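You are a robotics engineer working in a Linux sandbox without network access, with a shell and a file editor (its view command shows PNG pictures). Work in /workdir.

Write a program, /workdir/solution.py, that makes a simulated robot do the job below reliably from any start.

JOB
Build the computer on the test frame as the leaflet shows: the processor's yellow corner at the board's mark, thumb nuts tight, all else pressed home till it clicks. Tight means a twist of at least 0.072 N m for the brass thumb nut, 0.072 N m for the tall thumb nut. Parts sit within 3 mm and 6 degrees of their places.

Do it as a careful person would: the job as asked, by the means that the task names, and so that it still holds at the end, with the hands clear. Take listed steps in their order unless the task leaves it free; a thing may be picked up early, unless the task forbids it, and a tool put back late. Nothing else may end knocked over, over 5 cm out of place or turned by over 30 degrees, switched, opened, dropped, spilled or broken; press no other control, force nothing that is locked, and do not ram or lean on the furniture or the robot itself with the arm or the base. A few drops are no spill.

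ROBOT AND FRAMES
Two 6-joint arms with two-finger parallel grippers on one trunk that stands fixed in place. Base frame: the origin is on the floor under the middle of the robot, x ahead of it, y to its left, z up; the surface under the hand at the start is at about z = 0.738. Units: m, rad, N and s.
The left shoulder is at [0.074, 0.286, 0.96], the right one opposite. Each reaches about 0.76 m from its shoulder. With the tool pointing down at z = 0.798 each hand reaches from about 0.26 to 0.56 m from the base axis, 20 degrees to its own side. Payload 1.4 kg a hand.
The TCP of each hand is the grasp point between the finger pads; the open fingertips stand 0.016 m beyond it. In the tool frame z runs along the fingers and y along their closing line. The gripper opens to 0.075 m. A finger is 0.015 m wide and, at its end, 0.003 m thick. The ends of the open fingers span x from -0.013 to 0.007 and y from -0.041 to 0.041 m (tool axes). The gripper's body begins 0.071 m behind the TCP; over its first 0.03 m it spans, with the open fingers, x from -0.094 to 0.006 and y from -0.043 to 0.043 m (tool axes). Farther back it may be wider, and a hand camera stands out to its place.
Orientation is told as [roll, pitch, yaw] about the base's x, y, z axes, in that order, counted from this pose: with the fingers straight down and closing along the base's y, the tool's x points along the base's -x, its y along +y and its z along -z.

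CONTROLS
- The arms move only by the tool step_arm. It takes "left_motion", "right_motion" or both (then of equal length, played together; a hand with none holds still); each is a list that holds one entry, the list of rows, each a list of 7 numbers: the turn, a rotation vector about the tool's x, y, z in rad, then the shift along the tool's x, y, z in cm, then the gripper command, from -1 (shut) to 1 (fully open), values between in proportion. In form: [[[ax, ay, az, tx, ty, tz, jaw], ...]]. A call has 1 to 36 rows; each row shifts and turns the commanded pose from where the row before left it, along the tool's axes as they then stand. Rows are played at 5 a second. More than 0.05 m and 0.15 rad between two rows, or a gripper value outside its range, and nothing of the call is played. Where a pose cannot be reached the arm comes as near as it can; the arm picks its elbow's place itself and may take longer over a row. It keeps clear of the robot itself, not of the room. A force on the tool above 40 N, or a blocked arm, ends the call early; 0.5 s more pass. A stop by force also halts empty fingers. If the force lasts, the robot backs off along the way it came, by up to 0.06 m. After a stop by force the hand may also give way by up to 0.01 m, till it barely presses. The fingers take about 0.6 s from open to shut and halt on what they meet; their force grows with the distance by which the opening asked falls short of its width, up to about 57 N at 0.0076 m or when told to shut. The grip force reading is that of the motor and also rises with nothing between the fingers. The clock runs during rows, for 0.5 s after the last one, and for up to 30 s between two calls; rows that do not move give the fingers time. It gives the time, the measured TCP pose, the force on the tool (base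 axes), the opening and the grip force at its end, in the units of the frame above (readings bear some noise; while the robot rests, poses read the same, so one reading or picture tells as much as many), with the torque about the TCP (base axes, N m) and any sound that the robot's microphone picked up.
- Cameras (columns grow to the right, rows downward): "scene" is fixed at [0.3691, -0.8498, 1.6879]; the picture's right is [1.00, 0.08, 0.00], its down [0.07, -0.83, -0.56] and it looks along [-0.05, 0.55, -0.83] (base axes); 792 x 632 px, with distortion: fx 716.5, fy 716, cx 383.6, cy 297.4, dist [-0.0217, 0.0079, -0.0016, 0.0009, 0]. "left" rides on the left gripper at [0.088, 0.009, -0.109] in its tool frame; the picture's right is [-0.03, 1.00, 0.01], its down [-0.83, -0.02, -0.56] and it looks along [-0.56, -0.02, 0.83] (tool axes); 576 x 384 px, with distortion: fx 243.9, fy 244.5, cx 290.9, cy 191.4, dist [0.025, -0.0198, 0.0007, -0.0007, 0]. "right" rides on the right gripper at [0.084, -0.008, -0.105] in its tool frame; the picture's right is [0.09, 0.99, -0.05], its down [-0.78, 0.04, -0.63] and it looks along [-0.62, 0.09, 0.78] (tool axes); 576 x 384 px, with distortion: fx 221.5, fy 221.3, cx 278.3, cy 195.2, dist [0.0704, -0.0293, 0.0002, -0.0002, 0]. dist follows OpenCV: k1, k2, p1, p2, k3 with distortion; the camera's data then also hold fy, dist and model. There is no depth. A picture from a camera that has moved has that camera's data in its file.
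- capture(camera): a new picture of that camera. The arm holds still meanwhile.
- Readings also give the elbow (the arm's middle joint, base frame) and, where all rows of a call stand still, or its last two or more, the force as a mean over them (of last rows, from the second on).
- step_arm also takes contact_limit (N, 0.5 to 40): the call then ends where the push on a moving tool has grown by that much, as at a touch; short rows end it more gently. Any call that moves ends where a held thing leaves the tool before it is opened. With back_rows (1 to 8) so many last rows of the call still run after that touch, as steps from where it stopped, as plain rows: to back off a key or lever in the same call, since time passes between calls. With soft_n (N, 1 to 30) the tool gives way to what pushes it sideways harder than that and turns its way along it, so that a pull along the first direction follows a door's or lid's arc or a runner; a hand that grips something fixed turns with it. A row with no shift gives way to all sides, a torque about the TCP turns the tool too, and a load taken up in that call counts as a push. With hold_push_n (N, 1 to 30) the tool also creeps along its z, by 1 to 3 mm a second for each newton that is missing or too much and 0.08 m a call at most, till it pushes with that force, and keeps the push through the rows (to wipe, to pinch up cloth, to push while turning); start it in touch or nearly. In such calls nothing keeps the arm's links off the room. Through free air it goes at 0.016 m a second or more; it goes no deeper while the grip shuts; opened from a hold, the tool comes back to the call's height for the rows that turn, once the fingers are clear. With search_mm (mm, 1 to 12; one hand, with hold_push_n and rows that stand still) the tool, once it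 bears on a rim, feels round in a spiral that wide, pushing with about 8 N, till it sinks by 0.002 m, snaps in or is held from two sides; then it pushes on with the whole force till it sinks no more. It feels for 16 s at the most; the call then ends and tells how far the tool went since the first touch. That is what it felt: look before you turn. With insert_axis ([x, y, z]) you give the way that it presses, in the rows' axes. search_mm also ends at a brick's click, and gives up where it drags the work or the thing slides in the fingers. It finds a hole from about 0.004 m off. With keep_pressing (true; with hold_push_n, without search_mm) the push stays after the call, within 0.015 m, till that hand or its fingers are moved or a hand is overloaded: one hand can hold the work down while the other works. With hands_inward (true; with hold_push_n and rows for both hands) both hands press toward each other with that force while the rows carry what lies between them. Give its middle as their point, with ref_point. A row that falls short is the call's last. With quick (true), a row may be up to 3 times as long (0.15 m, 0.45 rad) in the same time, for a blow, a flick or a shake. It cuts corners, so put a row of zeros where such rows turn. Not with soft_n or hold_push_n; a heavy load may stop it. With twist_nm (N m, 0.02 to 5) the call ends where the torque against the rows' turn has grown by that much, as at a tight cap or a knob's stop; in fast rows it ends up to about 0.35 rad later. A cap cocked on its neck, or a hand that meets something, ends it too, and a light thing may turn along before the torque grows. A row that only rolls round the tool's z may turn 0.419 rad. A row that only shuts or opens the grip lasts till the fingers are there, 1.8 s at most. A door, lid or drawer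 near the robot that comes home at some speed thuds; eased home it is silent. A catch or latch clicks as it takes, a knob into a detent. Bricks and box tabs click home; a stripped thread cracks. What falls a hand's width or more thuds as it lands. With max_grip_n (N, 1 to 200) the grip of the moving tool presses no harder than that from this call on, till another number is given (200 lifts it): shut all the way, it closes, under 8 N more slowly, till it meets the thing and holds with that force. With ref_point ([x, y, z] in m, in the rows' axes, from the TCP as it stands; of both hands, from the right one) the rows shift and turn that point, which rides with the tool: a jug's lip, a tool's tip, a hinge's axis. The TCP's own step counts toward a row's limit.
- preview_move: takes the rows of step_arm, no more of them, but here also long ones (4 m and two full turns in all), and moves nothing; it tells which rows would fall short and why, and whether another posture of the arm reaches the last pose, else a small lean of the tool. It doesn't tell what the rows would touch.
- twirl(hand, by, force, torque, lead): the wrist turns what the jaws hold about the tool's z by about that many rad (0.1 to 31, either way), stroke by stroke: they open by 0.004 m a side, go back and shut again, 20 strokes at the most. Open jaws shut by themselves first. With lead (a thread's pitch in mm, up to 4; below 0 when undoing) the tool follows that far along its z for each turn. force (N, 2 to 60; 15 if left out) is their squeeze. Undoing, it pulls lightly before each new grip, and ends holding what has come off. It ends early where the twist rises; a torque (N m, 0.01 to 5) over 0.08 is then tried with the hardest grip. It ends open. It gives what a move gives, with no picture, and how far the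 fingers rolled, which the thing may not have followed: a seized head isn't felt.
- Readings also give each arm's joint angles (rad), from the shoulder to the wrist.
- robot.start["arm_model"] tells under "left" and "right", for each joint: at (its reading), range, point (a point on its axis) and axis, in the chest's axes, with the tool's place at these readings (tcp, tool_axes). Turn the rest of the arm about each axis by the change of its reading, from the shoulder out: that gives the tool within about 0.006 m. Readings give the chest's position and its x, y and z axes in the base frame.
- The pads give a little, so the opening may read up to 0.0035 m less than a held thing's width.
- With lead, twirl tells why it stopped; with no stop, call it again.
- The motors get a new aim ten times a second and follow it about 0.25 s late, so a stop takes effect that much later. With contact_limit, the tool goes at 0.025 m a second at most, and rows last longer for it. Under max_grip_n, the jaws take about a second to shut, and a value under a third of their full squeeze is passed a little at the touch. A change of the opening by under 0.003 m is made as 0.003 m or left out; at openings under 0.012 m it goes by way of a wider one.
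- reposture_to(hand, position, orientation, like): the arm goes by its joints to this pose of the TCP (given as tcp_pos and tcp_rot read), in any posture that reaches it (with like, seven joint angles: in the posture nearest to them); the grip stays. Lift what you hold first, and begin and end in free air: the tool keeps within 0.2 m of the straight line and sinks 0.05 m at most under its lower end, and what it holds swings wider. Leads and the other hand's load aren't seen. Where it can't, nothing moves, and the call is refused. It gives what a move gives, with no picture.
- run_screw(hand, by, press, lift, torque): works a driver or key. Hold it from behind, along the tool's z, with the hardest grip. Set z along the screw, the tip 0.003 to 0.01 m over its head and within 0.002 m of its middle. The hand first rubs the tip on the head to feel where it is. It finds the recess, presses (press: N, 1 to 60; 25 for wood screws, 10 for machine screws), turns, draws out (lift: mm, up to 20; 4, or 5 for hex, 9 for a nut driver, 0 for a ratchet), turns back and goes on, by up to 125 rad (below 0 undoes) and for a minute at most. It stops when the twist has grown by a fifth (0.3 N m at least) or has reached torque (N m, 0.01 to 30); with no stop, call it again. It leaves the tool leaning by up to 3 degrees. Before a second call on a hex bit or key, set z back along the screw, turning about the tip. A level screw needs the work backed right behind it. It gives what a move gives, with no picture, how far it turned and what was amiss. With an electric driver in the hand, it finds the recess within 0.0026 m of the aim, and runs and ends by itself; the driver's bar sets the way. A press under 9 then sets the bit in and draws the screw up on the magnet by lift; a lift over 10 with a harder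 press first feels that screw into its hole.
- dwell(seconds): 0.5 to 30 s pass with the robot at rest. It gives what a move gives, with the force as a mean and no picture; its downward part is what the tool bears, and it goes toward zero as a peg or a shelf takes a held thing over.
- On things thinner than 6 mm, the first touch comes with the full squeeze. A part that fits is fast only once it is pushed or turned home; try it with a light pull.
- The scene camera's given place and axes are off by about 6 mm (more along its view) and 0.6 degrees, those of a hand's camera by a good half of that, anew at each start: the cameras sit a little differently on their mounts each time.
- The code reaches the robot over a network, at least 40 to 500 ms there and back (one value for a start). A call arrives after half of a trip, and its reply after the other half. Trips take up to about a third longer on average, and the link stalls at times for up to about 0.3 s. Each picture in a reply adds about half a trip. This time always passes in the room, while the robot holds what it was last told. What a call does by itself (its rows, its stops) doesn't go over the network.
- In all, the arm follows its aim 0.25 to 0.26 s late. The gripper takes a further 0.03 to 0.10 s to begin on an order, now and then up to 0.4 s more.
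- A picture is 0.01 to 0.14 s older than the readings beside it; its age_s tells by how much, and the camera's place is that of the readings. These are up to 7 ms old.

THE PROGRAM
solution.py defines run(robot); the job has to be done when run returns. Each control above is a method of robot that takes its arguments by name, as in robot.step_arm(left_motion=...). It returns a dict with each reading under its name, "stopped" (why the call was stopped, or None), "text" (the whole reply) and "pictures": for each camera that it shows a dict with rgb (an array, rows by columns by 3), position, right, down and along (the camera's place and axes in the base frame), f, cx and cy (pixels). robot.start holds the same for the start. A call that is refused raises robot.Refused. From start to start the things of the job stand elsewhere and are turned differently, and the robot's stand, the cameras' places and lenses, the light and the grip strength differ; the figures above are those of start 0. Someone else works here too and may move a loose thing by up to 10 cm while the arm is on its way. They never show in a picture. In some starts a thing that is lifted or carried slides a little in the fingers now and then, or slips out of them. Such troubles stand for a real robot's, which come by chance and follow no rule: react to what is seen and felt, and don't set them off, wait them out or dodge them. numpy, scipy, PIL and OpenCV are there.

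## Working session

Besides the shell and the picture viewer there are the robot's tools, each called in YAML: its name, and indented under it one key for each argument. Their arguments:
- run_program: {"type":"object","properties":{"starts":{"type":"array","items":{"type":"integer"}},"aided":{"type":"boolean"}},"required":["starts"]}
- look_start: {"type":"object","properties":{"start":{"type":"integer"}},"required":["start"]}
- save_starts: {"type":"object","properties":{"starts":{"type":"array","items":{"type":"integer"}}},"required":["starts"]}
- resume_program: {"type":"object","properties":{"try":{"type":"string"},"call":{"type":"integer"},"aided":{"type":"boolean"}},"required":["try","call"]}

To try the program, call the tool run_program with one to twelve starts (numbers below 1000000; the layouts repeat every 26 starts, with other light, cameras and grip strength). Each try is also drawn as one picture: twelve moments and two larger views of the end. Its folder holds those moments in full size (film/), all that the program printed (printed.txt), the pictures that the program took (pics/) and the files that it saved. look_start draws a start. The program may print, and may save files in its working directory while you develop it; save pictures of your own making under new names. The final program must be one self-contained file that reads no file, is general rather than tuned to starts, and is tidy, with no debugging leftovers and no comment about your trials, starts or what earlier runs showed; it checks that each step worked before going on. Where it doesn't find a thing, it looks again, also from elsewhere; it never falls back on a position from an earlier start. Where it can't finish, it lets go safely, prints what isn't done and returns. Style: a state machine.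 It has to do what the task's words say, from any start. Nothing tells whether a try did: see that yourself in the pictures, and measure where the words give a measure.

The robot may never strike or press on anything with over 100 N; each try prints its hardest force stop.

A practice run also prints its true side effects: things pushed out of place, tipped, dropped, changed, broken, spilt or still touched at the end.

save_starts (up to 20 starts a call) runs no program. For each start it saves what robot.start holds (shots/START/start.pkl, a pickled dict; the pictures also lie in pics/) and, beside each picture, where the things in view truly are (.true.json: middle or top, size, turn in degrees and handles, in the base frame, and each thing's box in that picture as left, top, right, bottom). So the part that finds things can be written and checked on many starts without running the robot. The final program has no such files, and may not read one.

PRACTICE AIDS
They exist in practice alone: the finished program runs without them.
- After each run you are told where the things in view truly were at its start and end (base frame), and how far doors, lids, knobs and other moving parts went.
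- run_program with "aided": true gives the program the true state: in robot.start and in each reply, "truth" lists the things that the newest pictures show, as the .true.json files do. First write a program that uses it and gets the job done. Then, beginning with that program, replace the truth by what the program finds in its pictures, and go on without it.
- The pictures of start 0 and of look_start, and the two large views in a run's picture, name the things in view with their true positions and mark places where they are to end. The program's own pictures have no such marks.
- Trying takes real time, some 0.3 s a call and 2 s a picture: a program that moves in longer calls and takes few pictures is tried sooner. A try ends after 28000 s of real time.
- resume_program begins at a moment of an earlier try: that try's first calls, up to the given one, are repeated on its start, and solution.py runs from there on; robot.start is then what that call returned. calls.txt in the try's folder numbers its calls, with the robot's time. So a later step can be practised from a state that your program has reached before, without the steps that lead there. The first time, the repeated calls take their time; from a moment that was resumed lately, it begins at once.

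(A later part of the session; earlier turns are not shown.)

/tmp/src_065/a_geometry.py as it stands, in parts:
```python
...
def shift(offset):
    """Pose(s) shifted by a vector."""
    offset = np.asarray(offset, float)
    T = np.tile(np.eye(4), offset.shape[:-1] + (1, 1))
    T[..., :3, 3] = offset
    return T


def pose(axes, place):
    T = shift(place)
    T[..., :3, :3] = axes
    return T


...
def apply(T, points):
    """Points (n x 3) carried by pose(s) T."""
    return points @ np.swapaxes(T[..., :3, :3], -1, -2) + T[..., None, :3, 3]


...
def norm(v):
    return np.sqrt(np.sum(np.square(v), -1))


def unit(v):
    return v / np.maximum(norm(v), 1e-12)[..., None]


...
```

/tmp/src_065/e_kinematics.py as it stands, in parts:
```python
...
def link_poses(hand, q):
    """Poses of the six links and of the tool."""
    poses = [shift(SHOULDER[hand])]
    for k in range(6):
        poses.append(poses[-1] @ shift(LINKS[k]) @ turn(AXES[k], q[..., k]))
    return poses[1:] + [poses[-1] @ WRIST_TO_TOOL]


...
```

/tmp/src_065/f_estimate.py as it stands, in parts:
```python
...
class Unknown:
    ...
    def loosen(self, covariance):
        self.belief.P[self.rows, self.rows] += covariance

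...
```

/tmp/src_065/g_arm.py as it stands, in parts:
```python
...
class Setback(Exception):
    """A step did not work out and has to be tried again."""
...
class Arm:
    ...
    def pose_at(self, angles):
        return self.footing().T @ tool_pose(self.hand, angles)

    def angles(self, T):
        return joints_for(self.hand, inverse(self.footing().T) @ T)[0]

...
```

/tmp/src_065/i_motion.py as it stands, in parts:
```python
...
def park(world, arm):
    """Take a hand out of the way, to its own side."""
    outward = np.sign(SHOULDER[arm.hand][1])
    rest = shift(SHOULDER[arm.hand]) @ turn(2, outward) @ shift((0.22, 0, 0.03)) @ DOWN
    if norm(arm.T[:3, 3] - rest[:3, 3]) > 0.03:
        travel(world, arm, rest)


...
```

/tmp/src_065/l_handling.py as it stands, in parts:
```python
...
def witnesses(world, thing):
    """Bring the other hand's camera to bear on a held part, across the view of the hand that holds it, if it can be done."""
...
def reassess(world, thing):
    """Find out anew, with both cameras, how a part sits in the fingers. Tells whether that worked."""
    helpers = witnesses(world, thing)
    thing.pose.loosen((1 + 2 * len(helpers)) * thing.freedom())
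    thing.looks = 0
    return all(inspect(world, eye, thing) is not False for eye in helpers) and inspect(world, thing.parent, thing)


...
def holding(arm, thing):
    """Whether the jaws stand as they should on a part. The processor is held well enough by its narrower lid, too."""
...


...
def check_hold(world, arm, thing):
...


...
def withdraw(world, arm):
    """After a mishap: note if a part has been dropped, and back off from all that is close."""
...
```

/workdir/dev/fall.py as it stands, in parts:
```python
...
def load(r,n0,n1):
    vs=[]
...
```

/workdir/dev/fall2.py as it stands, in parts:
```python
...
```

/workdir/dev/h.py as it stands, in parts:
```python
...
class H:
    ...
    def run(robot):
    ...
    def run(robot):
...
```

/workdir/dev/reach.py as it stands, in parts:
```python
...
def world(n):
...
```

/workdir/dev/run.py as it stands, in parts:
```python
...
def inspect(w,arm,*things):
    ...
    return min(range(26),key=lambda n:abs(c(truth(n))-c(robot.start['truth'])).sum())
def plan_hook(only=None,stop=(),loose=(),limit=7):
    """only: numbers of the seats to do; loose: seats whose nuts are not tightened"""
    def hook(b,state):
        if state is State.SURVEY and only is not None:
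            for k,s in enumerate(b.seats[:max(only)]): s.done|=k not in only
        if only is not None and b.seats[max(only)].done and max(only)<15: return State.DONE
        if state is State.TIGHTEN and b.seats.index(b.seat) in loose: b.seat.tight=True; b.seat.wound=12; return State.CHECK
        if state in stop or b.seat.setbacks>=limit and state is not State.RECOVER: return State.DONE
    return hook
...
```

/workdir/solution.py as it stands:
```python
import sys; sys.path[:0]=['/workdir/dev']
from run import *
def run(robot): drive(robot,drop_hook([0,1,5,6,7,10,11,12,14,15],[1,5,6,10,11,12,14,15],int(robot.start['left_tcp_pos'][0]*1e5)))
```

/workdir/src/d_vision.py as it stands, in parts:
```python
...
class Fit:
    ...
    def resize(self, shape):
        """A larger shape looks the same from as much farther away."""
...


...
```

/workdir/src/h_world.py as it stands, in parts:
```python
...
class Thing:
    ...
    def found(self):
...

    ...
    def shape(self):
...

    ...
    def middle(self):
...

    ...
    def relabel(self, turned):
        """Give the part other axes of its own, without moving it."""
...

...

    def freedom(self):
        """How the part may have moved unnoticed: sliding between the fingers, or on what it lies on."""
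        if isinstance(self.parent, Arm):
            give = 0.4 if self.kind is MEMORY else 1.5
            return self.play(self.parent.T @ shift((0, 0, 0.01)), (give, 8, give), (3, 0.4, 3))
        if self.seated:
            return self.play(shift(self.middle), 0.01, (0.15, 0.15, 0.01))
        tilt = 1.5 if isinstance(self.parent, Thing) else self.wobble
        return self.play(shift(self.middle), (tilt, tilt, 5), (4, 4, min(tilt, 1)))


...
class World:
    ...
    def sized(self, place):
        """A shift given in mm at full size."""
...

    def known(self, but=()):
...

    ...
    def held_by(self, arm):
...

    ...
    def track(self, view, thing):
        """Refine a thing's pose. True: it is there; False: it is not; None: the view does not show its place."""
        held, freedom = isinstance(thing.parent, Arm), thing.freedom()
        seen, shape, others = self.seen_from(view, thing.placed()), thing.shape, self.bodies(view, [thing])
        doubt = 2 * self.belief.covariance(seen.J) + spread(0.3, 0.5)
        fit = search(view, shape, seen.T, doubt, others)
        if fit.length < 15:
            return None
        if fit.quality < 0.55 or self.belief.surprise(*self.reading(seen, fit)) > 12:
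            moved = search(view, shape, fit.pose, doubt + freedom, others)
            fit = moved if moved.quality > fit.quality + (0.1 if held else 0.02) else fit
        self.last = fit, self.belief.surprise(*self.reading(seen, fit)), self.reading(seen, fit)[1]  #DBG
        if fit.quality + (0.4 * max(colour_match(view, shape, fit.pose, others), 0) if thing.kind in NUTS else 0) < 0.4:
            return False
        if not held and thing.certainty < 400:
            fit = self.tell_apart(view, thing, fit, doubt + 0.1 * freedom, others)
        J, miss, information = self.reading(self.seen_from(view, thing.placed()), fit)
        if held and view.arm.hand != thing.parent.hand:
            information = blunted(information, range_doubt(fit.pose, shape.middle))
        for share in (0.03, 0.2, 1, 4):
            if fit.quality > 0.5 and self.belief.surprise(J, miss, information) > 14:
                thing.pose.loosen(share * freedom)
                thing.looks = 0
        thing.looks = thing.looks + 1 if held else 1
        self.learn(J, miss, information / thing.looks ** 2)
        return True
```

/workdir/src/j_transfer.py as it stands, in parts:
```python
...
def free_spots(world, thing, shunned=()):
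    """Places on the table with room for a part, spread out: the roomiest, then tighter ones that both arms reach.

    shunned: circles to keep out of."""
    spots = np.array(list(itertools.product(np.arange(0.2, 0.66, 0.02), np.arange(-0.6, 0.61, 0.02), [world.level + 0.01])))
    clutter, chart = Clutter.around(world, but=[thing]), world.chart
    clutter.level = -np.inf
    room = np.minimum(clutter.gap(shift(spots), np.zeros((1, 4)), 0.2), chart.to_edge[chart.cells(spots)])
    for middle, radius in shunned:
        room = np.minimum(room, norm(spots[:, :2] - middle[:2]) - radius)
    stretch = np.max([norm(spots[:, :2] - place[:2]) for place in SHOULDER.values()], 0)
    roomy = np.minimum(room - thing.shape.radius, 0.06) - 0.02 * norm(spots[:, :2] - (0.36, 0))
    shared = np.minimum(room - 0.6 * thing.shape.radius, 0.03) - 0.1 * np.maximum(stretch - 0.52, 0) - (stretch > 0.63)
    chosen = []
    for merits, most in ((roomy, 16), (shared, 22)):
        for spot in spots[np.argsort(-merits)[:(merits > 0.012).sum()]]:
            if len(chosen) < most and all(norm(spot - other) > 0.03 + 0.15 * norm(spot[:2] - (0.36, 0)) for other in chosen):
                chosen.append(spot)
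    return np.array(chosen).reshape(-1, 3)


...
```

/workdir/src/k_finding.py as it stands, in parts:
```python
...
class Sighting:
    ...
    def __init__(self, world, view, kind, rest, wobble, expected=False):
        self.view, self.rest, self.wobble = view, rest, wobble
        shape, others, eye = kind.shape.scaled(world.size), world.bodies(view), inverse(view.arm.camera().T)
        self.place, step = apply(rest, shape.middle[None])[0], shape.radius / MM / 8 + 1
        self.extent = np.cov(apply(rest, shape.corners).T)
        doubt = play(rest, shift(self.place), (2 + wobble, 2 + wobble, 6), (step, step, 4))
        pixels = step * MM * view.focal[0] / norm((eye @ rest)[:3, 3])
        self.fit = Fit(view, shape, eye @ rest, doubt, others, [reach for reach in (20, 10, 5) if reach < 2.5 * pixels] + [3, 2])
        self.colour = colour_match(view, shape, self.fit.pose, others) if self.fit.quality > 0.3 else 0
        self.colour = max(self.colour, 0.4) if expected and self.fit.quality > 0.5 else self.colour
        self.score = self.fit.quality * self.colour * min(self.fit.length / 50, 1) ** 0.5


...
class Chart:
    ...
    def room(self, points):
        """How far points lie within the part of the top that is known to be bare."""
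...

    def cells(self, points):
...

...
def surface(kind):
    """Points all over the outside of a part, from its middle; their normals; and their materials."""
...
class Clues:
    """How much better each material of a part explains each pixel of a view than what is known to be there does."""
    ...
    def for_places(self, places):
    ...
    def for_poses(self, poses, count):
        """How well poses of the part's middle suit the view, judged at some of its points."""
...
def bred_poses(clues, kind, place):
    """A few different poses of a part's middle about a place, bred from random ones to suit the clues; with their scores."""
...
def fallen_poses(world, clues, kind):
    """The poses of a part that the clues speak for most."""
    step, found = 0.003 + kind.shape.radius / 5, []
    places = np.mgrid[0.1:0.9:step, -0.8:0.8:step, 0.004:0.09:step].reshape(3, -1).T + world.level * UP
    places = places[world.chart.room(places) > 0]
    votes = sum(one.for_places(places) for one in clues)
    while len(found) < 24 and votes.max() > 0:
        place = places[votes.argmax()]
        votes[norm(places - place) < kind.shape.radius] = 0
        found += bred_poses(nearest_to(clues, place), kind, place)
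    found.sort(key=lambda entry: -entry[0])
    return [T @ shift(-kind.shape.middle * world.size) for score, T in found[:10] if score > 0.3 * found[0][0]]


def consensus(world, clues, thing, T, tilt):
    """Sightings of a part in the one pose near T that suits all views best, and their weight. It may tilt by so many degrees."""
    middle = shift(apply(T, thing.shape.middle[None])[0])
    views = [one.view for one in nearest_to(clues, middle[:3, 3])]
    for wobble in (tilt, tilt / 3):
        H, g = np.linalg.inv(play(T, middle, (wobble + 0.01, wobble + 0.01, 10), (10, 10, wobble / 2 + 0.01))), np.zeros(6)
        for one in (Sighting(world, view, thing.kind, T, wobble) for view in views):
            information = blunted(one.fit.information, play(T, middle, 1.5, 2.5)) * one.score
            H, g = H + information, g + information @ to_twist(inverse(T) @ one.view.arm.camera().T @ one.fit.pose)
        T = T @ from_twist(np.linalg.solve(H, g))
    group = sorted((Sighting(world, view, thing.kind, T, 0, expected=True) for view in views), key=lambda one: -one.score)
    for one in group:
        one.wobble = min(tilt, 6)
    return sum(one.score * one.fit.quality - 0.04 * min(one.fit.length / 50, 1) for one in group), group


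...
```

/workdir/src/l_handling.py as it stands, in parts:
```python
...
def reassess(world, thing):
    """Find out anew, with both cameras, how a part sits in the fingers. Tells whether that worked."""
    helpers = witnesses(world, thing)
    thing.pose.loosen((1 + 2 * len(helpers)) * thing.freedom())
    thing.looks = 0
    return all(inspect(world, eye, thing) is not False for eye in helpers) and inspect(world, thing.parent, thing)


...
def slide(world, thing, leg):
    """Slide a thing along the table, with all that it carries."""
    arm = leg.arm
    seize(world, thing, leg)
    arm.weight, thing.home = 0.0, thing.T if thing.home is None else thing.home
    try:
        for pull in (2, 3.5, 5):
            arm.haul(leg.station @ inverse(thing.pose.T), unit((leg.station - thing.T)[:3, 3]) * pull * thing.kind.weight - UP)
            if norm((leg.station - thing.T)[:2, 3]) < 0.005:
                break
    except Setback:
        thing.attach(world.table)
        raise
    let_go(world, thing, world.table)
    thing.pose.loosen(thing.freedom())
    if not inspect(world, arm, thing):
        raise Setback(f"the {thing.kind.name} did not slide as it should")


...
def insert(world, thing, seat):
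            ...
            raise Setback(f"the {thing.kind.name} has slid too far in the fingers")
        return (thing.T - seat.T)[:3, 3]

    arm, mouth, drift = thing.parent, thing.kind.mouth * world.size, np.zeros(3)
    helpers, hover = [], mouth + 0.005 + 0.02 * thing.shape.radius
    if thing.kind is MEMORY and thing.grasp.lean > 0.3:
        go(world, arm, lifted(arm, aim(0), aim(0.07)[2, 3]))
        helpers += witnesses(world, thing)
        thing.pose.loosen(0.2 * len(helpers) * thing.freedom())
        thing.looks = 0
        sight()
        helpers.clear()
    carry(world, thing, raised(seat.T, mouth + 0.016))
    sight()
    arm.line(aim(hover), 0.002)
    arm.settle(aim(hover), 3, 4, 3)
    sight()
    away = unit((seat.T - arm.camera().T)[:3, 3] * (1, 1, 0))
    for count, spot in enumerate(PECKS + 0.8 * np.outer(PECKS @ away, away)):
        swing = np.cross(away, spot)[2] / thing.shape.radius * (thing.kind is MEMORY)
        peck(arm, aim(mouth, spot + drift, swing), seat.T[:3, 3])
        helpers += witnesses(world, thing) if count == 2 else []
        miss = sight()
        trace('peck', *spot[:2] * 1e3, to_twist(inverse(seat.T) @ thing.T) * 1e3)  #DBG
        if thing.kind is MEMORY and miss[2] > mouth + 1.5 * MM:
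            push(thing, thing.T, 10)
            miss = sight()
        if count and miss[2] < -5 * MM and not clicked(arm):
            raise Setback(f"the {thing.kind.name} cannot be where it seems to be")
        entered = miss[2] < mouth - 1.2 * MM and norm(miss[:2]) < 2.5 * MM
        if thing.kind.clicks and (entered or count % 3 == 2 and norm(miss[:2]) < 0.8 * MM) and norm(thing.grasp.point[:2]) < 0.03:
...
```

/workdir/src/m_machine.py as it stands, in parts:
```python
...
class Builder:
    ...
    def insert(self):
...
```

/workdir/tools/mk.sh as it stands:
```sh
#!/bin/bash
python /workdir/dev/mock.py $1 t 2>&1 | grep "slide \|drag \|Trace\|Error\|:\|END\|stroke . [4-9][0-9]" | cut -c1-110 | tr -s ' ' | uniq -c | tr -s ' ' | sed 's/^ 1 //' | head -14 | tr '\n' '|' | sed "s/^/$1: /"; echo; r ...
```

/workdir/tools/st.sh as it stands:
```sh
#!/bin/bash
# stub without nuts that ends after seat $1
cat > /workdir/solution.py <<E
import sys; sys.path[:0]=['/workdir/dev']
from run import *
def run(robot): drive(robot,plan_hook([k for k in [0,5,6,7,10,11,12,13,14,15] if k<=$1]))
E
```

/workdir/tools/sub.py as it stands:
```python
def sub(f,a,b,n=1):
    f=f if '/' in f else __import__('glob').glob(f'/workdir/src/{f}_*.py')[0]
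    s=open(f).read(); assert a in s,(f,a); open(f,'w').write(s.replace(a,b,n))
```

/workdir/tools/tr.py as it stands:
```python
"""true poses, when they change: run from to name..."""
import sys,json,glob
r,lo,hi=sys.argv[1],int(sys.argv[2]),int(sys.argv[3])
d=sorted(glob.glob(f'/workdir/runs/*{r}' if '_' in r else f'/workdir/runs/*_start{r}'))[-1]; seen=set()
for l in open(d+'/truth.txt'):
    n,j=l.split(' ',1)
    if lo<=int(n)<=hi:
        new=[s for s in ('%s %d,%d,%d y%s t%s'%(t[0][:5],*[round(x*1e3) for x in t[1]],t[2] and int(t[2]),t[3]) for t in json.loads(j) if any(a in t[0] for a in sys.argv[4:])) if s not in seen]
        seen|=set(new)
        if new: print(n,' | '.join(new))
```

```bash
cd /workdir; cat > /tmp/g2.py <<'E'
import sys; sys.path[:0]=['/workdir/dev','/workdir/tools']
from fall import *
b,vs=load('421',375,383); w=b.world; t=b.thing; C=[Clues(w,v,t.kind) for v in vs]; p=np.array([[.452,-.285,.772]])
print(w.chart.room(p),w.chart.to_edge[w.chart.cells(p)],[c.for_places(p) for c in C])
im=np.dstack([np.clip(w.chart.to_edge*2000,0,255),np.clip(w.chart.to_strange*2000,0,255),0*w.chart.to_edge]).astype(np.uint8)
im=cv2.resize(im,None,fx=3,fy=3,interpolation=0)
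for k in w.known(): c=w.chart.cells(k.middle); cv2.circle(im,(int(c[1]*3),int(c[0]*3)),int(k.shape.radius*300),(0,0,255))
cv2.imwrite('v/a.png',im[::-1,::-1])
E
python /tmp/g2.py
```

```text
[0.2127] [0.2427] [array([5.1427]), array([3.6572]), array([4.0417]), array([3.3513])]
```

```bash
cd /workdir; cat >> /tmp/g2.py <<'E'
for s,T in bred_poses(C,t.kind,p[0]): print('%.2f'%s,T[:3,3],T[2,:3],[c.for_poses(T[None],400) for c in C])
print(np.unique(surface(t.kind)[2],return_counts=True),list(PALETTE))
print([(T[:3,3],T[2,:3]) for T in fallen_poses(w,C,t.kind)])
E
python /tmp/g2.py
```

```text
[0.2127] [0.2427] [array([5.1427]), array([3.6572]), array([4.0417]), array([3.3513])]
0.31 [ 0.4527 -0.2738  0.7707] [-0.9861  0.136   0.0951] [array([0.1175], dtype=float32), array([0.0464], dtype=float32), array([0.064], dtype=float32), array([0.0782], dtype=float32)]
0.09 [ 0.4589 -0.2734  0.7674] [-0.9048 -0.1463  0.3998] [array([-0.0289], dtype=float32), array([0.0859], dtype=float32), array([-0.0465], dtype=float32), array([0.0799], dtype=float32)]
0.07 [ 0.4591 -0.2782  0.7534] [ 0.2506 -0.9568 -0.1473] [array([0.0228], dtype=float32), array([0.013], dtype=float32), array([0.0152], dtype=float32), array([0.0191], dtype=float32)]
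0.07 [ 0.4562 -0.2796  0.7602] [-0.4506 -0.8796 -0.1526] [array([0.0248], dtype=float32), array([0.0158], dtype=float32), array([-0.0048], dtype=float32), array([0.0308], dtype=float32)]
(array([ 1,  2,  8, 14]), array([119,  79, 100, 102])) ['table', 'green', 'black', 'slate', 'white', 'grey', 'steel', 'fins', 'mirror', 'yellow', 'gold', 'orange', 'blades', 'brass', 'copper', 'red', 'blue', 'shade', 'finger']
[(array([ 0.2237, -0.3119,  0.7318]), array([-0.1063, -0.0136, -0.9942])), (array([ 0.2196, -0.3078,  0.7315]), array([-0.1369, -0.0007, -0.9906])), (array([ 0.2122, -0.3065,  0.7312]), array([-0.052 ,  0.0222, -0.9984])), (array([ 0.2183, -0.3198,  0.7313]), array([-0.108 , -0.0369, -0.9935])), (array([ 0.2342, -0.3098,  0.7314]), array([ 0.1301, -0.056 , -0.9899])), (array([ 0.2168, -0.3069,  0.7311]), array([ 0.1173, -0.0231, -0.9928])), (array([ 0.2326, -0.3132,  0.7333]), array([-0.3713, -0.1521, -0.916 ])), (array([ 0.234 , -0.2991,  0.7342]), array([-0.4225,  0.2365, -0.875 ])), (array([ 0.2359, -0.3022,  0.7337]), array([ 0.2571,  0.2088, -0.9436])), (array([ 0.2383, -0.2934,  0.7381]), array([-0.5964,  0.4556, -0.6609]))]
```

```bash
cd /workdir; cat > /tmp/e.py <<'E'
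import sys; sys.path.insert(0,'tools')
from sub import sub
sub('k','''    """The poses of a part that the clues speak for most."""''','''    """The poses of a part that the clues speak for most, a few for each of the likeliest places."""''')
sub('k','''    found.sort(key=lambda entry: -entry[0])
    return [T @ shift(-kind.shape.middle * world.size) for score, T in found[:10] if score > 0.3 * found[0][0]]
''','''    chosen = []
    for score, T in sorted(found, key=lambda entry: -entry[0]):
        if score > 0.05 and sum(norm((T - other)[:3, 3]) < 2 * kind.shape.radius for other in chosen) < 4 + 2 * (len(chosen) < 6):
            chosen.append(T)
    return [T @ shift(-kind.shape.middle * world.size) for T in chosen[:14]]
''')
sub('k','while len(found) < 24 and','while len(found) < 36 and')
sub('k','''    return sum(one.score * one.fit.quality - 0.04 * min(one.fit.length / 50, 1) for one in group), group''',
'''    return sum(one.score * one.fit.quality / (1 + (one.aside / 0.004) ** 2) - 0.04 * min(one.fit.length / 50, 1) for one in group), group''')
sub('k','''        self.score = self.fit.quality * self.colour''','''        self.aside = norm(np.cross(apply(self.fit.pose, shape.middle[None]), unit(apply(eye, self.place[None]))))[0]
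        self.score = self.fit.quality * self.colour''')
E
python /tmp/e.py; python dev/fall2.py 421:375 424:240 | cut -c1-200; python dev/fall.py 061_331:409 061_331:441 061_336:507 061_369:658 061_378:462 061_378:474 061_387:434 061_387:462 065_397:750 065_399:285 065_400:690 065_400:860 065_402:632 065_405:156 065_407:336 2>&1 | cut -c1-130
```

```text
421:375 7 0.17 d7 t71/90 q[57, 53, 44, 43] | 0.16 d6 t75/90 q[58, 52, 42, 44] | -0.01 d10 t45/90 q[51, 51, 34, 30]
424:240 4 0.84 d10 t0/0 q[72, 74, 68, 0] | 0.20 d9 t5/0 q[59, 49] | 0.08 d155 t31/0 q[55]
061_369 658 network 4 7s 0.30 d11 t6/6 | -0.08 d337 t57/6 | -0.08 d309 t65/6
061_378 462 memory  2 5s 0.11 d15 t15/121 | 0.07 d9 t24/121 | 0.05r d13 t0/121
061_378 474 memory  2 6s 0.43r d9 t0/121 | 0.25 d8 t122/121 | 0.19 d10 t19/121
061_387 434 memory  4 11s 0.85 d13 t109/110 | 0.49 d17 t50/110 | 0.17r d13 t90/110
061_387 462 memory  4 12s 0.89 d12 t109/110 | 0.32 d15 t60/110 | 0.20 d14 t39/110
065_397 750 network 2 3s 0.11 d10 t10/9 | -0.00 d355 t90/9 | -0.01 d217 t92/9
065_399 285 fan gua 4 9s 0.59 d20 t174/4 | 0.07 d23 t101/4 | 0.02 d32 t121/4
065_400 690 network 2 7s 0.57r d8 t108/108 | 0.05 d8 t106/108 | 0.01 d6 t76/108
065_400 860 network 2 5s 0.31 d8 t45/47 | -0.04 d16 t109/47 | -0.04 d17 t113/47
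065_402 632 boot st 4 9s 1.05r d7 t90/90 | 0.41 d8 t94/90 | 0.29 d5 t52/90
065_405 156 process 4 10s 0.94 d13 t152/153 | 0.94 d13 t153/153 | 0.90 d13 t152/153
065_407 336 fan gua 4 15s 0.70 d11 t39/39 | 0.59 d10 t141/39 | 0.08r d157 t180/39
```

```bash
cd /workdir; python tools/log.py 417 760 952 | cut -c1-230 | grep -v "^loose\|^held"; python tools/tr.py 417 884 950 memory | cut -c1-100 | head -8
```

```text
runs/066_start417 #763 r/lott:75/0
@763 t1235 real1309 TAKE memory module 14.1 R40[0,0,23]=L-90[45,0,19]=R130[-45,0,19]=L5[0,0,25]= #765 r/lott:52/308,mainb:66/58,netwo:67/14,memor:76/8 #769 r/lott:55/11,memor:70/15 #773 r/lott:57/3,memor:70/11 #780 r memor:75/7
@785 t1272 real1336 HAND_OVER memory module #789 r memor:67/9 #791 l memor:54/9 #793 l memor:54/11 #795 l memor:55/8 #797 l memor:56/10 #803 l memor:53/5 #804 r memor:78/8
@804 t1298 real1362 HAND_OVER memory module #807 l memor:53/2 #809 r memor:55/6 #811 r memor:59/8 #816 r memor:55/6 #818 r memor:59/14 #824 r memor:60/5 #825 l memor:64/4
@825 t1332 real1393 HAND_OVER memory module #828 r memor:57/17 #830 l memor:76/7 #832 l memor:74/12 #834 l memor:73/8 #836 l memor:62/7 #843 l memor:63/7 #844 r memor:61/6
@844 t1360 real1422 HAND_OVER memory module #848 l memor:66/2 #850 r memor:69/4 #852 r memor:65/7 #854 r memor:64/5 #856 r memor:60/6 #861 r memor:60/1 #862 l memor:81/3
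@862 t1387 real1447 HAND_OVER memory module #865 r memor:61/1 #867 l memor:80/3 #869 l memor:80/5 #871 l memor:78/8 #874 l memor:68/9 #883 l memor:65/1 #884 r memor:70/2
DROP memory module [481 32 835]
@889 t1423 real1479 RECOVER memory module #893 l mainb:66/58 #895 l/lott:74/41
@895 t1432 real1484 SEARCH memory module
guess 0.95 0.94 0.94 0.65 0.60 0.60 [442.1 -52.7]
found [438 -47 750] up [0 -1 0] w0.77 c1041
@905 t1465 real1514 TAKE memory module 10.3 R100[48,0,16]=L25[-45,0,25]= #908 r mainb:67/14,slott:79/6,memor:66/20 #911 r memor:57/81
take: the memory module lies otherwise than was thought
@912 t1492 real1528 TAKE memory module 12.9 R130[48,0,16]=L25[-45,0,25]= #914 r mainb -,slott:77/5,memor:70/89
take: the memory module lies otherwise than was thought
@914 t1496 real1530 TAKE memory module 11.0 R110[48,0,16]=L25[-45,0,25]= #916 r mainb:60/1,slott:77/3,memor:69/4 #919 r memor:65/4 #922 r memor:66/4
take: the jaws stopped at 21.6 mm on the memory module
@927 t1508 real1538 RECOVER memory module #933 r mainb:68/22 #935 r/lott:72/32
@935 t1518 real1545 SEARCH memory module
guess 1.13 1.10 1.04 1.03 1.02 0.92 [435.5 -50.2]
found [435 -50 751] up [-0 -1 -0] w0.73 c1140 #948 r/lott:60/108,memor:67/10 #950 r/lott:70/46,memor:78/20
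@950 t1568 real1596 TAKE memory module 14.6 R50[0,0,23]=L-35[58,0,25]=R110[-45,0,19]=L5[0,0,25]= #952 r/lott:60/180,netwo:61/4,memor -,memor:77/5
take: the memory module lies otherwise than was thought
GIVE UP memory module
@952 t1582 real1608 TAKE boot stick 6.8 R130[0,0,14]=L30[0,0,33]=
884 memor 436,-20,891 y-96 t42 | memor 615,-162,764 y51 t3
889 memor 430,-67,748 y-44 t90
933 memor 428,-68,748 y-45 t90
```

```bash
cd /workdir; python tools/log.py 427 395 432 | cut -c1-250; python tools/tr.py 427 395 432 storage | tr '\n' '|'; python tools/log.py 427 512 600 | cut -c1-200 | grep "HAND\|hand_"; python tools/log.py 389 520 570 | cut -c1-260; python tools/tr.py 389 530 560 memory | cut -c1-50 | tr '\n' '|'
```

```text
runs/066_start427
@401 t742 real781 TAKE storage module 13.6 R180[0,0,7]=L30[0,0,10]= #403 r netwo:72/3,slott:68/11,mainb:66/7,stora:67/4 #405 r/tora:60/6 #408 r/tora:56/4 #415 r/tora:53/0 #417 r/tora:54/0
held [1.6 0.5 1.1] cinf
@417 t772 real797 HAND_OVER storage module #419 r/tora NO:37/1
hand_over: the storage module does not sit in the fingers as it should
@419 t778 real802 RECOVER storage module
witness 1.7 #424 l/tora:61/6 #425 r/tora NO:39/6 #428 l mainb:68/6
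@432 t804 real827 FIND storage module
415 stora 455,-230,740 y-69 t180|417 stora 454,-230,770 y-69 t180|419 stora 361,109,933 y-29 t95|428 stora 184,-480,976 y-146 t179|@512 t959 real943 HAND_OVER storage module #516 r/tora NO:37/4
hand_over: the storage module does not sit in the fingers as it should
@525 t987 real968 HAND_OVER storage module #528 r/tora NO:38/0
hand_over: the storage module does not sit in the fingers as it should
@576 t1086 real1039 HAND_OVER storage module #579 r/tora:60/53 #581 l/tora:58/9 #583 l/tora:59/3 #585 l/tora:55/3 #589 l/tora:49/1 #595 l/tora:47/2 #596 r/tora:60/2
runs/065_start389 #521 l memor:52/5 #523 r memor:57/4 #525 r memor:64/1 #527 r memor:60/4 #529 r memor:66/53 #535 r memor:65/17 #536 l memor:66/18
@536 t986 real1184 HAND_OVER memory module #539 r memor:70/20 #541 l memor:61/120 #543 l memor:67/21 #546 l memor:65/12 #549 l memor:62/17
hand_over: the jaws stopped at 0.0 mm on the memory module
@554 t1018 real1208 RECOVER memory module
witness 2.2 #560 l memor:75/4 #561 r memor:66/10 #564 l mainb:68/10
@564 t1037 real1231 HAND_OVER memory module #566 r memor:62/8 #568 l memor:60/7 #570 l memor:64/7
535 memor 453,-98,948 y-155 t78 | memor 554,13,768|539 memor 452,-98,945 y-154 t77|560 memor 453,-138,944 y-154 t77|
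```

```bash
cd /workdir; python tools/log.py 389 564 600 | cut -c1-200 | head -4;  python tools/o.py 3 0.7 389:539 389:541 389:549 389:566 389:568 389:575 2>&1 | tail -1; grep "TAKE memory" runs/065_start389/printed.txt | cut -c1-140
```

```text
runs/065_start389 #564 l mainb:68/10
@564 t1037 real1231 HAND_OVER memory module #566 r memor:62/8 #568 l memor:60/7 #570 l memor:64/7 #572 l memor:72/6 #577 l memor:69/150
hand_over: the jaws stopped at 0.0 mm on the memory module
@584 t1074 real1258 RECOVER memory module #592 l mainb:63/2

@496 t902 real1131 TAKE memory module 12.2 L30[0,0,23]=R-130[45,0,19]=L15[-45,0,25]=
```

View /workdir/v/a.png

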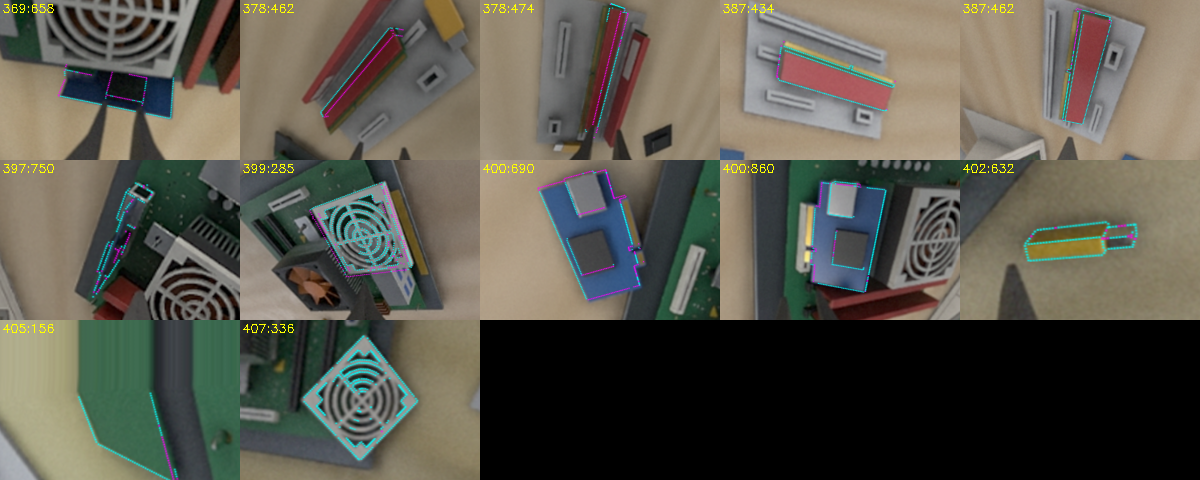

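```bash
cd /workdir; rm v/a.png; python tools/o.py 3 0.7 389:539 389:541 389:549 389:566 389:570 389:577 2>&1 | tail -1
```

```text
(no output)
```

View /workdir/v/a.png

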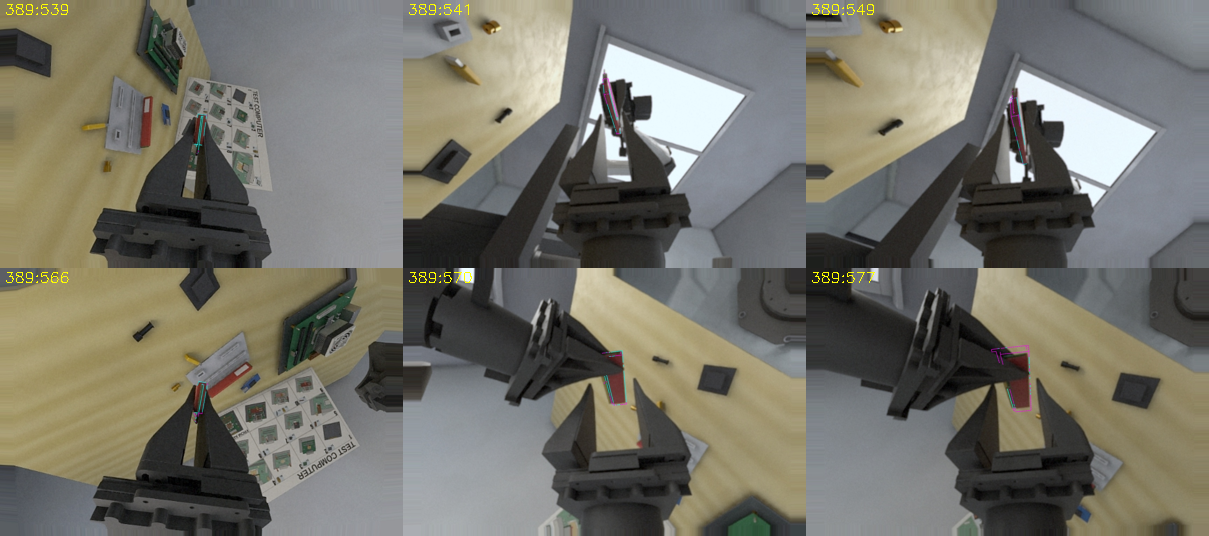

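```bash
cd /workdir; cat > /tmp/e.py <<'E'
import sys; sys.path.insert(0,'tools')
from sub import sub
sub('i','''    """Park the other hand if it is anywhere near this one's way to a pose."""
    other = world.other(arm)
    way = arm.pose_at(np.linspace(arm.angles(arm.T), arm.angles(goal), 8))[:, :2, 3]
    reaching = np.linspace(SHOULDER[other.hand], other.T[:3, 3], 8)[:, :2]
    if norm(way[:, None] - reaching).min() < 0.27:
        park(world, other)
''','''    """Park the other arm if it is anywhere near this one's way to a pose."""
    def shadow(one, angles):
        *_, wrist, _, _, tool = link_poses(one.hand, angles)
        return np.linspace(SHOULDER[one.hand][:2], np.array([wrist, tool])[..., :2, 3], 8).reshape(-1, 2)

    other = world.other(arm)
    if norm(shadow(arm, np.linspace(arm.q, arm.angles(goal), 8))[:, None] - shadow(other, other.q)).min() < 0.27:
        park(world, other)
''')
sub('l','''def discard(world, thing):''','''def withdraw_both(world):
    """An empty hand backs off first. One that cannot may be hemmed in by the other."""
    for arm in sorted(world.arms, key=lambda arm: bool(world.held_by(arm))):
        try:
            withdraw(world, arm)
        except (Setback, arm.robot.Refused):
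            withdraw(world, world.other(arm))
            park(world, world.other(arm))
            withdraw(world, arm)


def discard(world, thing):''')
sub('m','''        for arm in sorted(world.arms, key=lambda arm: bool(world.held_by(arm))):
            withdraw(world, arm)
''','''        withdraw_both(world)
''')
sub('m','PATIENCE = 12','PATIENCE = 20')
sub('l','''    """Whether the jaws stand as they should on a part. The processor is held well enough by its narrower lid, too."""
    return -(7.7 if thing.kind is PROCESSOR else 4.5) * MM < arm.opening - thing.grasp.width * thing.world.size < 2.5 * MM
''','''    """Whether the jaws stand as they should on a part. If they miss a thin edge, they hold the narrower cover well enough."""
    slack = 9 if thing.kind in (PROCESSOR, MEMORY) and thing.grasp.width > 0.03 else 4.5
    return -slack * MM < arm.opening - thing.grasp.width * thing.world.size < 2.5 * MM
''')
sub('l','''    return all(inspect(world, eye, thing) is not False for eye in helpers) and inspect(world, thing.parent, thing)
''','''    seen = [inspect(world, eye, thing) for eye in [*helpers, thing.parent]]
    return seen[0] is not False and any(seen)
''')
sub('l','''    check_hold(world, giver, thing)
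    taker.jaws''','''    sure = inspect(world, giver, thing) and thing.kind is not MEMORY and not thing.failures
    if not holding(giver, thing) or not (sure or reassess(world, thing)):
        raise Setback(f"the {thing.kind.name} does not sit in the fingers as it should")
    taker.jaws''')
sub('l','''    check_hold(world, taker, thing)
    inspect(world, giver, thing)
''','''    check_hold(world, thing, giver)
''')
sub('l','''def check_hold(world, arm, thing):
    if not holding(arm, thing) or inspect(world, arm, thing) is False:
''','''def check_hold(world, thing, *helpers):
    seen = [inspect(world, eye, thing) for eye in (thing.parent, *helpers)]
    if not holding(thing.parent, thing) or False in seen and True not in seen:
''')
sub('l','check_hold(world, arm, thing)','check_hold(world, thing)')
sub('m','''        """A part that will not be pressed home is taken out again."""
        print(f"check: the {self.thing.kind.name} does not click")
''','''        """A part that will not be pressed home is taken out again. The guard's two faces are hard to tell apart,
        so after a fall it may well be the wrong way up."""
        print(f"check: the {self.thing.kind.name} does not click")
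        if self.thing.kind is GUARD and self.thing.hint is not None:
            self.thing.relabel(self.world.sized((0, 0, 17)).T @ OVERTURNED)
            self.thing.pose.loosen(self.thing.freedom())
''')
E
python /tmp/e.py; python tools/log.py 417 128 312 | cut -c1-170 | grep -v "^press\|^held" | head -34; python tools/tr.py 417 200 290 brass | cut -c1-130 | awk 'NR%5==1' | head
```

```text
runs/066_start417 #133 r mainb:72/32
@133 t246 real382 SEARCH brass thumb nut
guess 0.84 0.84 0.76 0.74 0.67 0.67 [445.9 226.6]
found [446 226 762] up [-0 0 1] w0.61 c4 #144 l brass:61/6 #146 l brass:65/3
drag [-62.1 -42] 14.0 7.5 40.0 536.5
@146 t292 real416 DRAG brass thumb nut #148 l mainb:72/7,brass:70/2
down [-7.8 1.8 -12.6] [-6.5, 3.3, 16.0]
drawn [-55.7 -34.4 -11.4] [3.8, 2.8, 1.3]
@156 t312 real427 FIND brass thumb nut
found [442 220 762] up [0 0 -1] w0.46 c24 #162 l brass:65/1 #164 l brass:64/3
drag [-73.4 15.4] 14.0 6.0 40.0 538.3
@164 t327 real441 DRAG brass thumb nut #166 l mainb:66/1,brass:66/1
down [-0.1 -1.6 0.5] [0.8, 0.3, 5.4]
drawn [-77.4 18.1 -2.7] [4.1, -0.8, -0.3]
@172 t344 real451 FIND brass thumb nut
found [364 242 758] up [1 0 -0] w0.49 c268
@176 t349 real462 TAKE brass thumb nut 4.9 L90[0,0,14]_L-40[0,0,14]= #178 l mainb:55/1,brass:68/1 #180 l brass:67/2 #182 l brass:66/1 #185 l brass:65/0 #187 l brass:64/0
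@187 t367 real475 SET_DOWN brass thumb nut #189 l brass:70/1 #196 l brass:68/1
@196 t378 real485 TAKE brass thumb nut 2.1 L-45[0,0,14]= #198 l brass:74/2 #203 l brass:73/2 #205 l brass:72/2 #208 l brass:73/23 #210 l brass:69/3
@210 t397 real497 INSERT brass thumb nut #213 l mainb:74/15,test:81/11,brass:72/2 #215 l mainb:75/10,test:78/15,brass:70/2 #218 l mainb:76/3,test:81/18,brass:71/1
peck 0.0 0.0 [14 -8 2.4 -0.1 1 10.2] #221 l mainb:75/6,test:80/12,brass:71/2
peck -0.0 0.0 [1.3 -2 -3.7 -0.7 -0.5 10.2]
witness 4.3 #226 r mainb:60/5,test:61/10,brass:41/11 #227 l mainb:73/2,test:81/12,brass:70/2
peck 0.0 0.0 [15.7 -10.5 -0.8 -0.2 3.1 10.2] #230 r mainb:60/0,test:62/7,brass:40/9 #231 l mainb:74/3,test:81/10,brass:70/2
peck 0.0 0.0 [14.2 -6.5 1.5 -0.5 -0.4 9.8] #234 r mainb:60/1,test:61/11,brass:42/14 #235 l mainb:74/2,test:80/8,brass:71/1
peck -0.0 0.0 [3.9 -14.1 -3.2 0.5 -0.4 9.9] #238 r mainb:60/1,test:61/7,brass:40/8 #239 l mainb:75/2,test:80/9,brass:72/2
peck 0.0 0.0 [4.8 -7.6 -0.8 -0.5 -1 9.8] #242 r mainb:60/0,test:63/6,brass:41/10 #243 l mainb:72/2,test:79/6,brass:70/2
peck -0.1 0.8 [18 -14 0.5 0.3 1 9.8] #246 r mainb:60/1,test:63/7,brass:40/6 #247 l mainb:73/2,test:77/12,brass:68/2
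peck -0.3 -1.0 [7.5 -18 -0.9 0.8 -0.7 9.7] #250 r mainb:60/1,test:62/11,brass:45/8 #251 l mainb:74/3,test:82/8,brass:70/2
peck 0.7 0.5 [20.4 -6 0.3 -1.3 2.7 9.8] #254 r mainb:60/0,test:63/8,brass:44/11 #255 l mainb:73/5,test:80/12,brass:72/2
peck -0.8 0.6 [8.2 -15.9 0.7 1 -3 9.7] #258 r mainb:60/1,test:62/8,brass:41/9 #259 l mainb:75/5,test:79/13,brass:69/2
peck 0.0 0.0 [13.6 -7.1 -2.6 -0.9 1.7 9.8] #262 r mainb:60/0,test:63/5,brass:37/15 #263 l mainb:73/6,test:81/12,brass:71/2
peck 0.3 1.9 [5.8 2.9 1.9 -1.5 -2.8 9.6] #266 r mainb:60/1,test:62/7,brass:38/4 #267 l mainb:74/4,test:80/14,brass:70/2
peck -1.0 -1.0 [5.5 3.3 6 -0.6 -0.9 9.6] #270 r mainb:60/1,test:61/8,brass:47/15 #271 l mainb:73/2,test:78/22,brass:70/3
203 brass 448,579,751 y-153 t90 | brass 383,327,751 y-49 t90 | brass 459,424,751 y-127 t90
218 brass 402,63,790 y-85 t11
242 brass 401,63,790 y-85 t11
258 brass 403,63,790 y-86 t10
282 brass 401,66,790 y-86 t10
```

```bash
cd /workdir; grep -c "withdraw_both" src/l_handling.py src/m_machine.py; cat tools/o.py | head -12; rm -f v/a.png; python tools/o.py 2 0.9 417:230:580,230,90 417:231:580,400,90 2>&1 | tail -1
```

```text
src/l_handling.py:1
src/m_machine.py:1
"""o.py cols scale run:call[:x,y,half] ... -> v/a.png"""
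import sys,glob,cv2,numpy as np
c,s=int(sys.argv[1]),float(sys.argv[2]); ims=[]
for a in sys.argv[3:]:
    r,n,*k=a.split(':'); d=sorted(glob.glob(f'/workdir/runs/*{r}' if '_' in r else f'/workdir/runs/*_start{r}'))[-1]; im=cv2.imread(f'{d}/o{int(n):03d}.jpg')
    if k: x,y,h=map(int,k[0].split(',')); im=cv2.getRectSubPix(im,(3*h,2*h),(x,y))
    im=cv2.resize(im,(int(576*s),int(384*s)),interpolation=cv2.INTER_AREA); cv2.putText(im,f'{r}:{n}',(4,14),0,.5,(0,255,255),1); ims.append(im)
while len(ims)%c: ims.append(ims[0]*0)
cv2.imwrite('/workdir/v/a.png',np.vstack([np.hstack(ims[i:i+c]) for i in range(0,len(ims),c)]))
```

View /workdir/v/a.png

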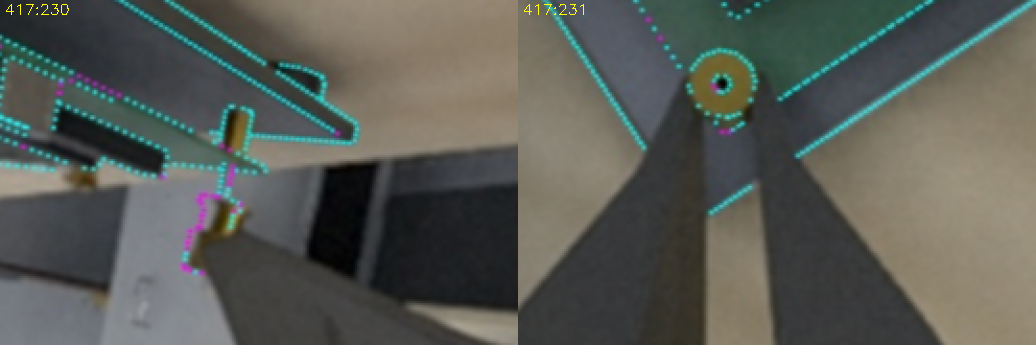

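```bash
cd /workdir; cat > /tmp/e.py <<'E'
import sys; sys.path.insert(0,'tools')
from sub import sub
sub('h','''    def freedom(self):''','''    def doubt(self, share):
        """Allow that the part has used some share of its freedom."""
        self.pose.loosen(share * self.freedom())
        self.looks = 0

    def freedom(self):''')
sub('h','''                thing.pose.loosen(share * freedom)
                thing.looks = 0
''','''                thing.doubt(share)
''')
sub('l','''    thing.pose.loosen((1 + 2 * len(helpers)) * thing.freedom())
    thing.looks = 0
''','''    thing.doubt(1 + 2 * len(helpers))
''')
sub('l','''        thing.pose.loosen(0.2 * len(helpers) * thing.freedom())
        thing.looks = 0
''','''        thing.doubt(0.2 * len(helpers))
''')
sub('l','    thing.pose.loosen(thing.freedom())\n','    thing.doubt(1)\n')
sub('m','self.thing.pose.loosen(self.thing.freedom())','self.thing.doubt(1)')
sub('l','''        helpers += witnesses(world, thing) if count == 2 else []
''','''        helpers += witnesses(world, thing) if count in (2, 13) and not helpers else []
        if count % 7 == 6 and helpers:
            thing.doubt(0.5)
''')
sub('dev/run.py','def plan_hook(only=None,stop=(),loose=(),limit=7)','def plan_hook(only=None,stop=(),loose=(),limit=9)')
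E
python /tmp/e.py; tools/st.sh 15; tools/mk.sh 10; tools/mk.sh 25
```

```text
10: END @353 t605 real34 |
25: drag [-49.2 56.6] 41.0 9.0 56.0 33.3|END @360 t618 real39 |
```

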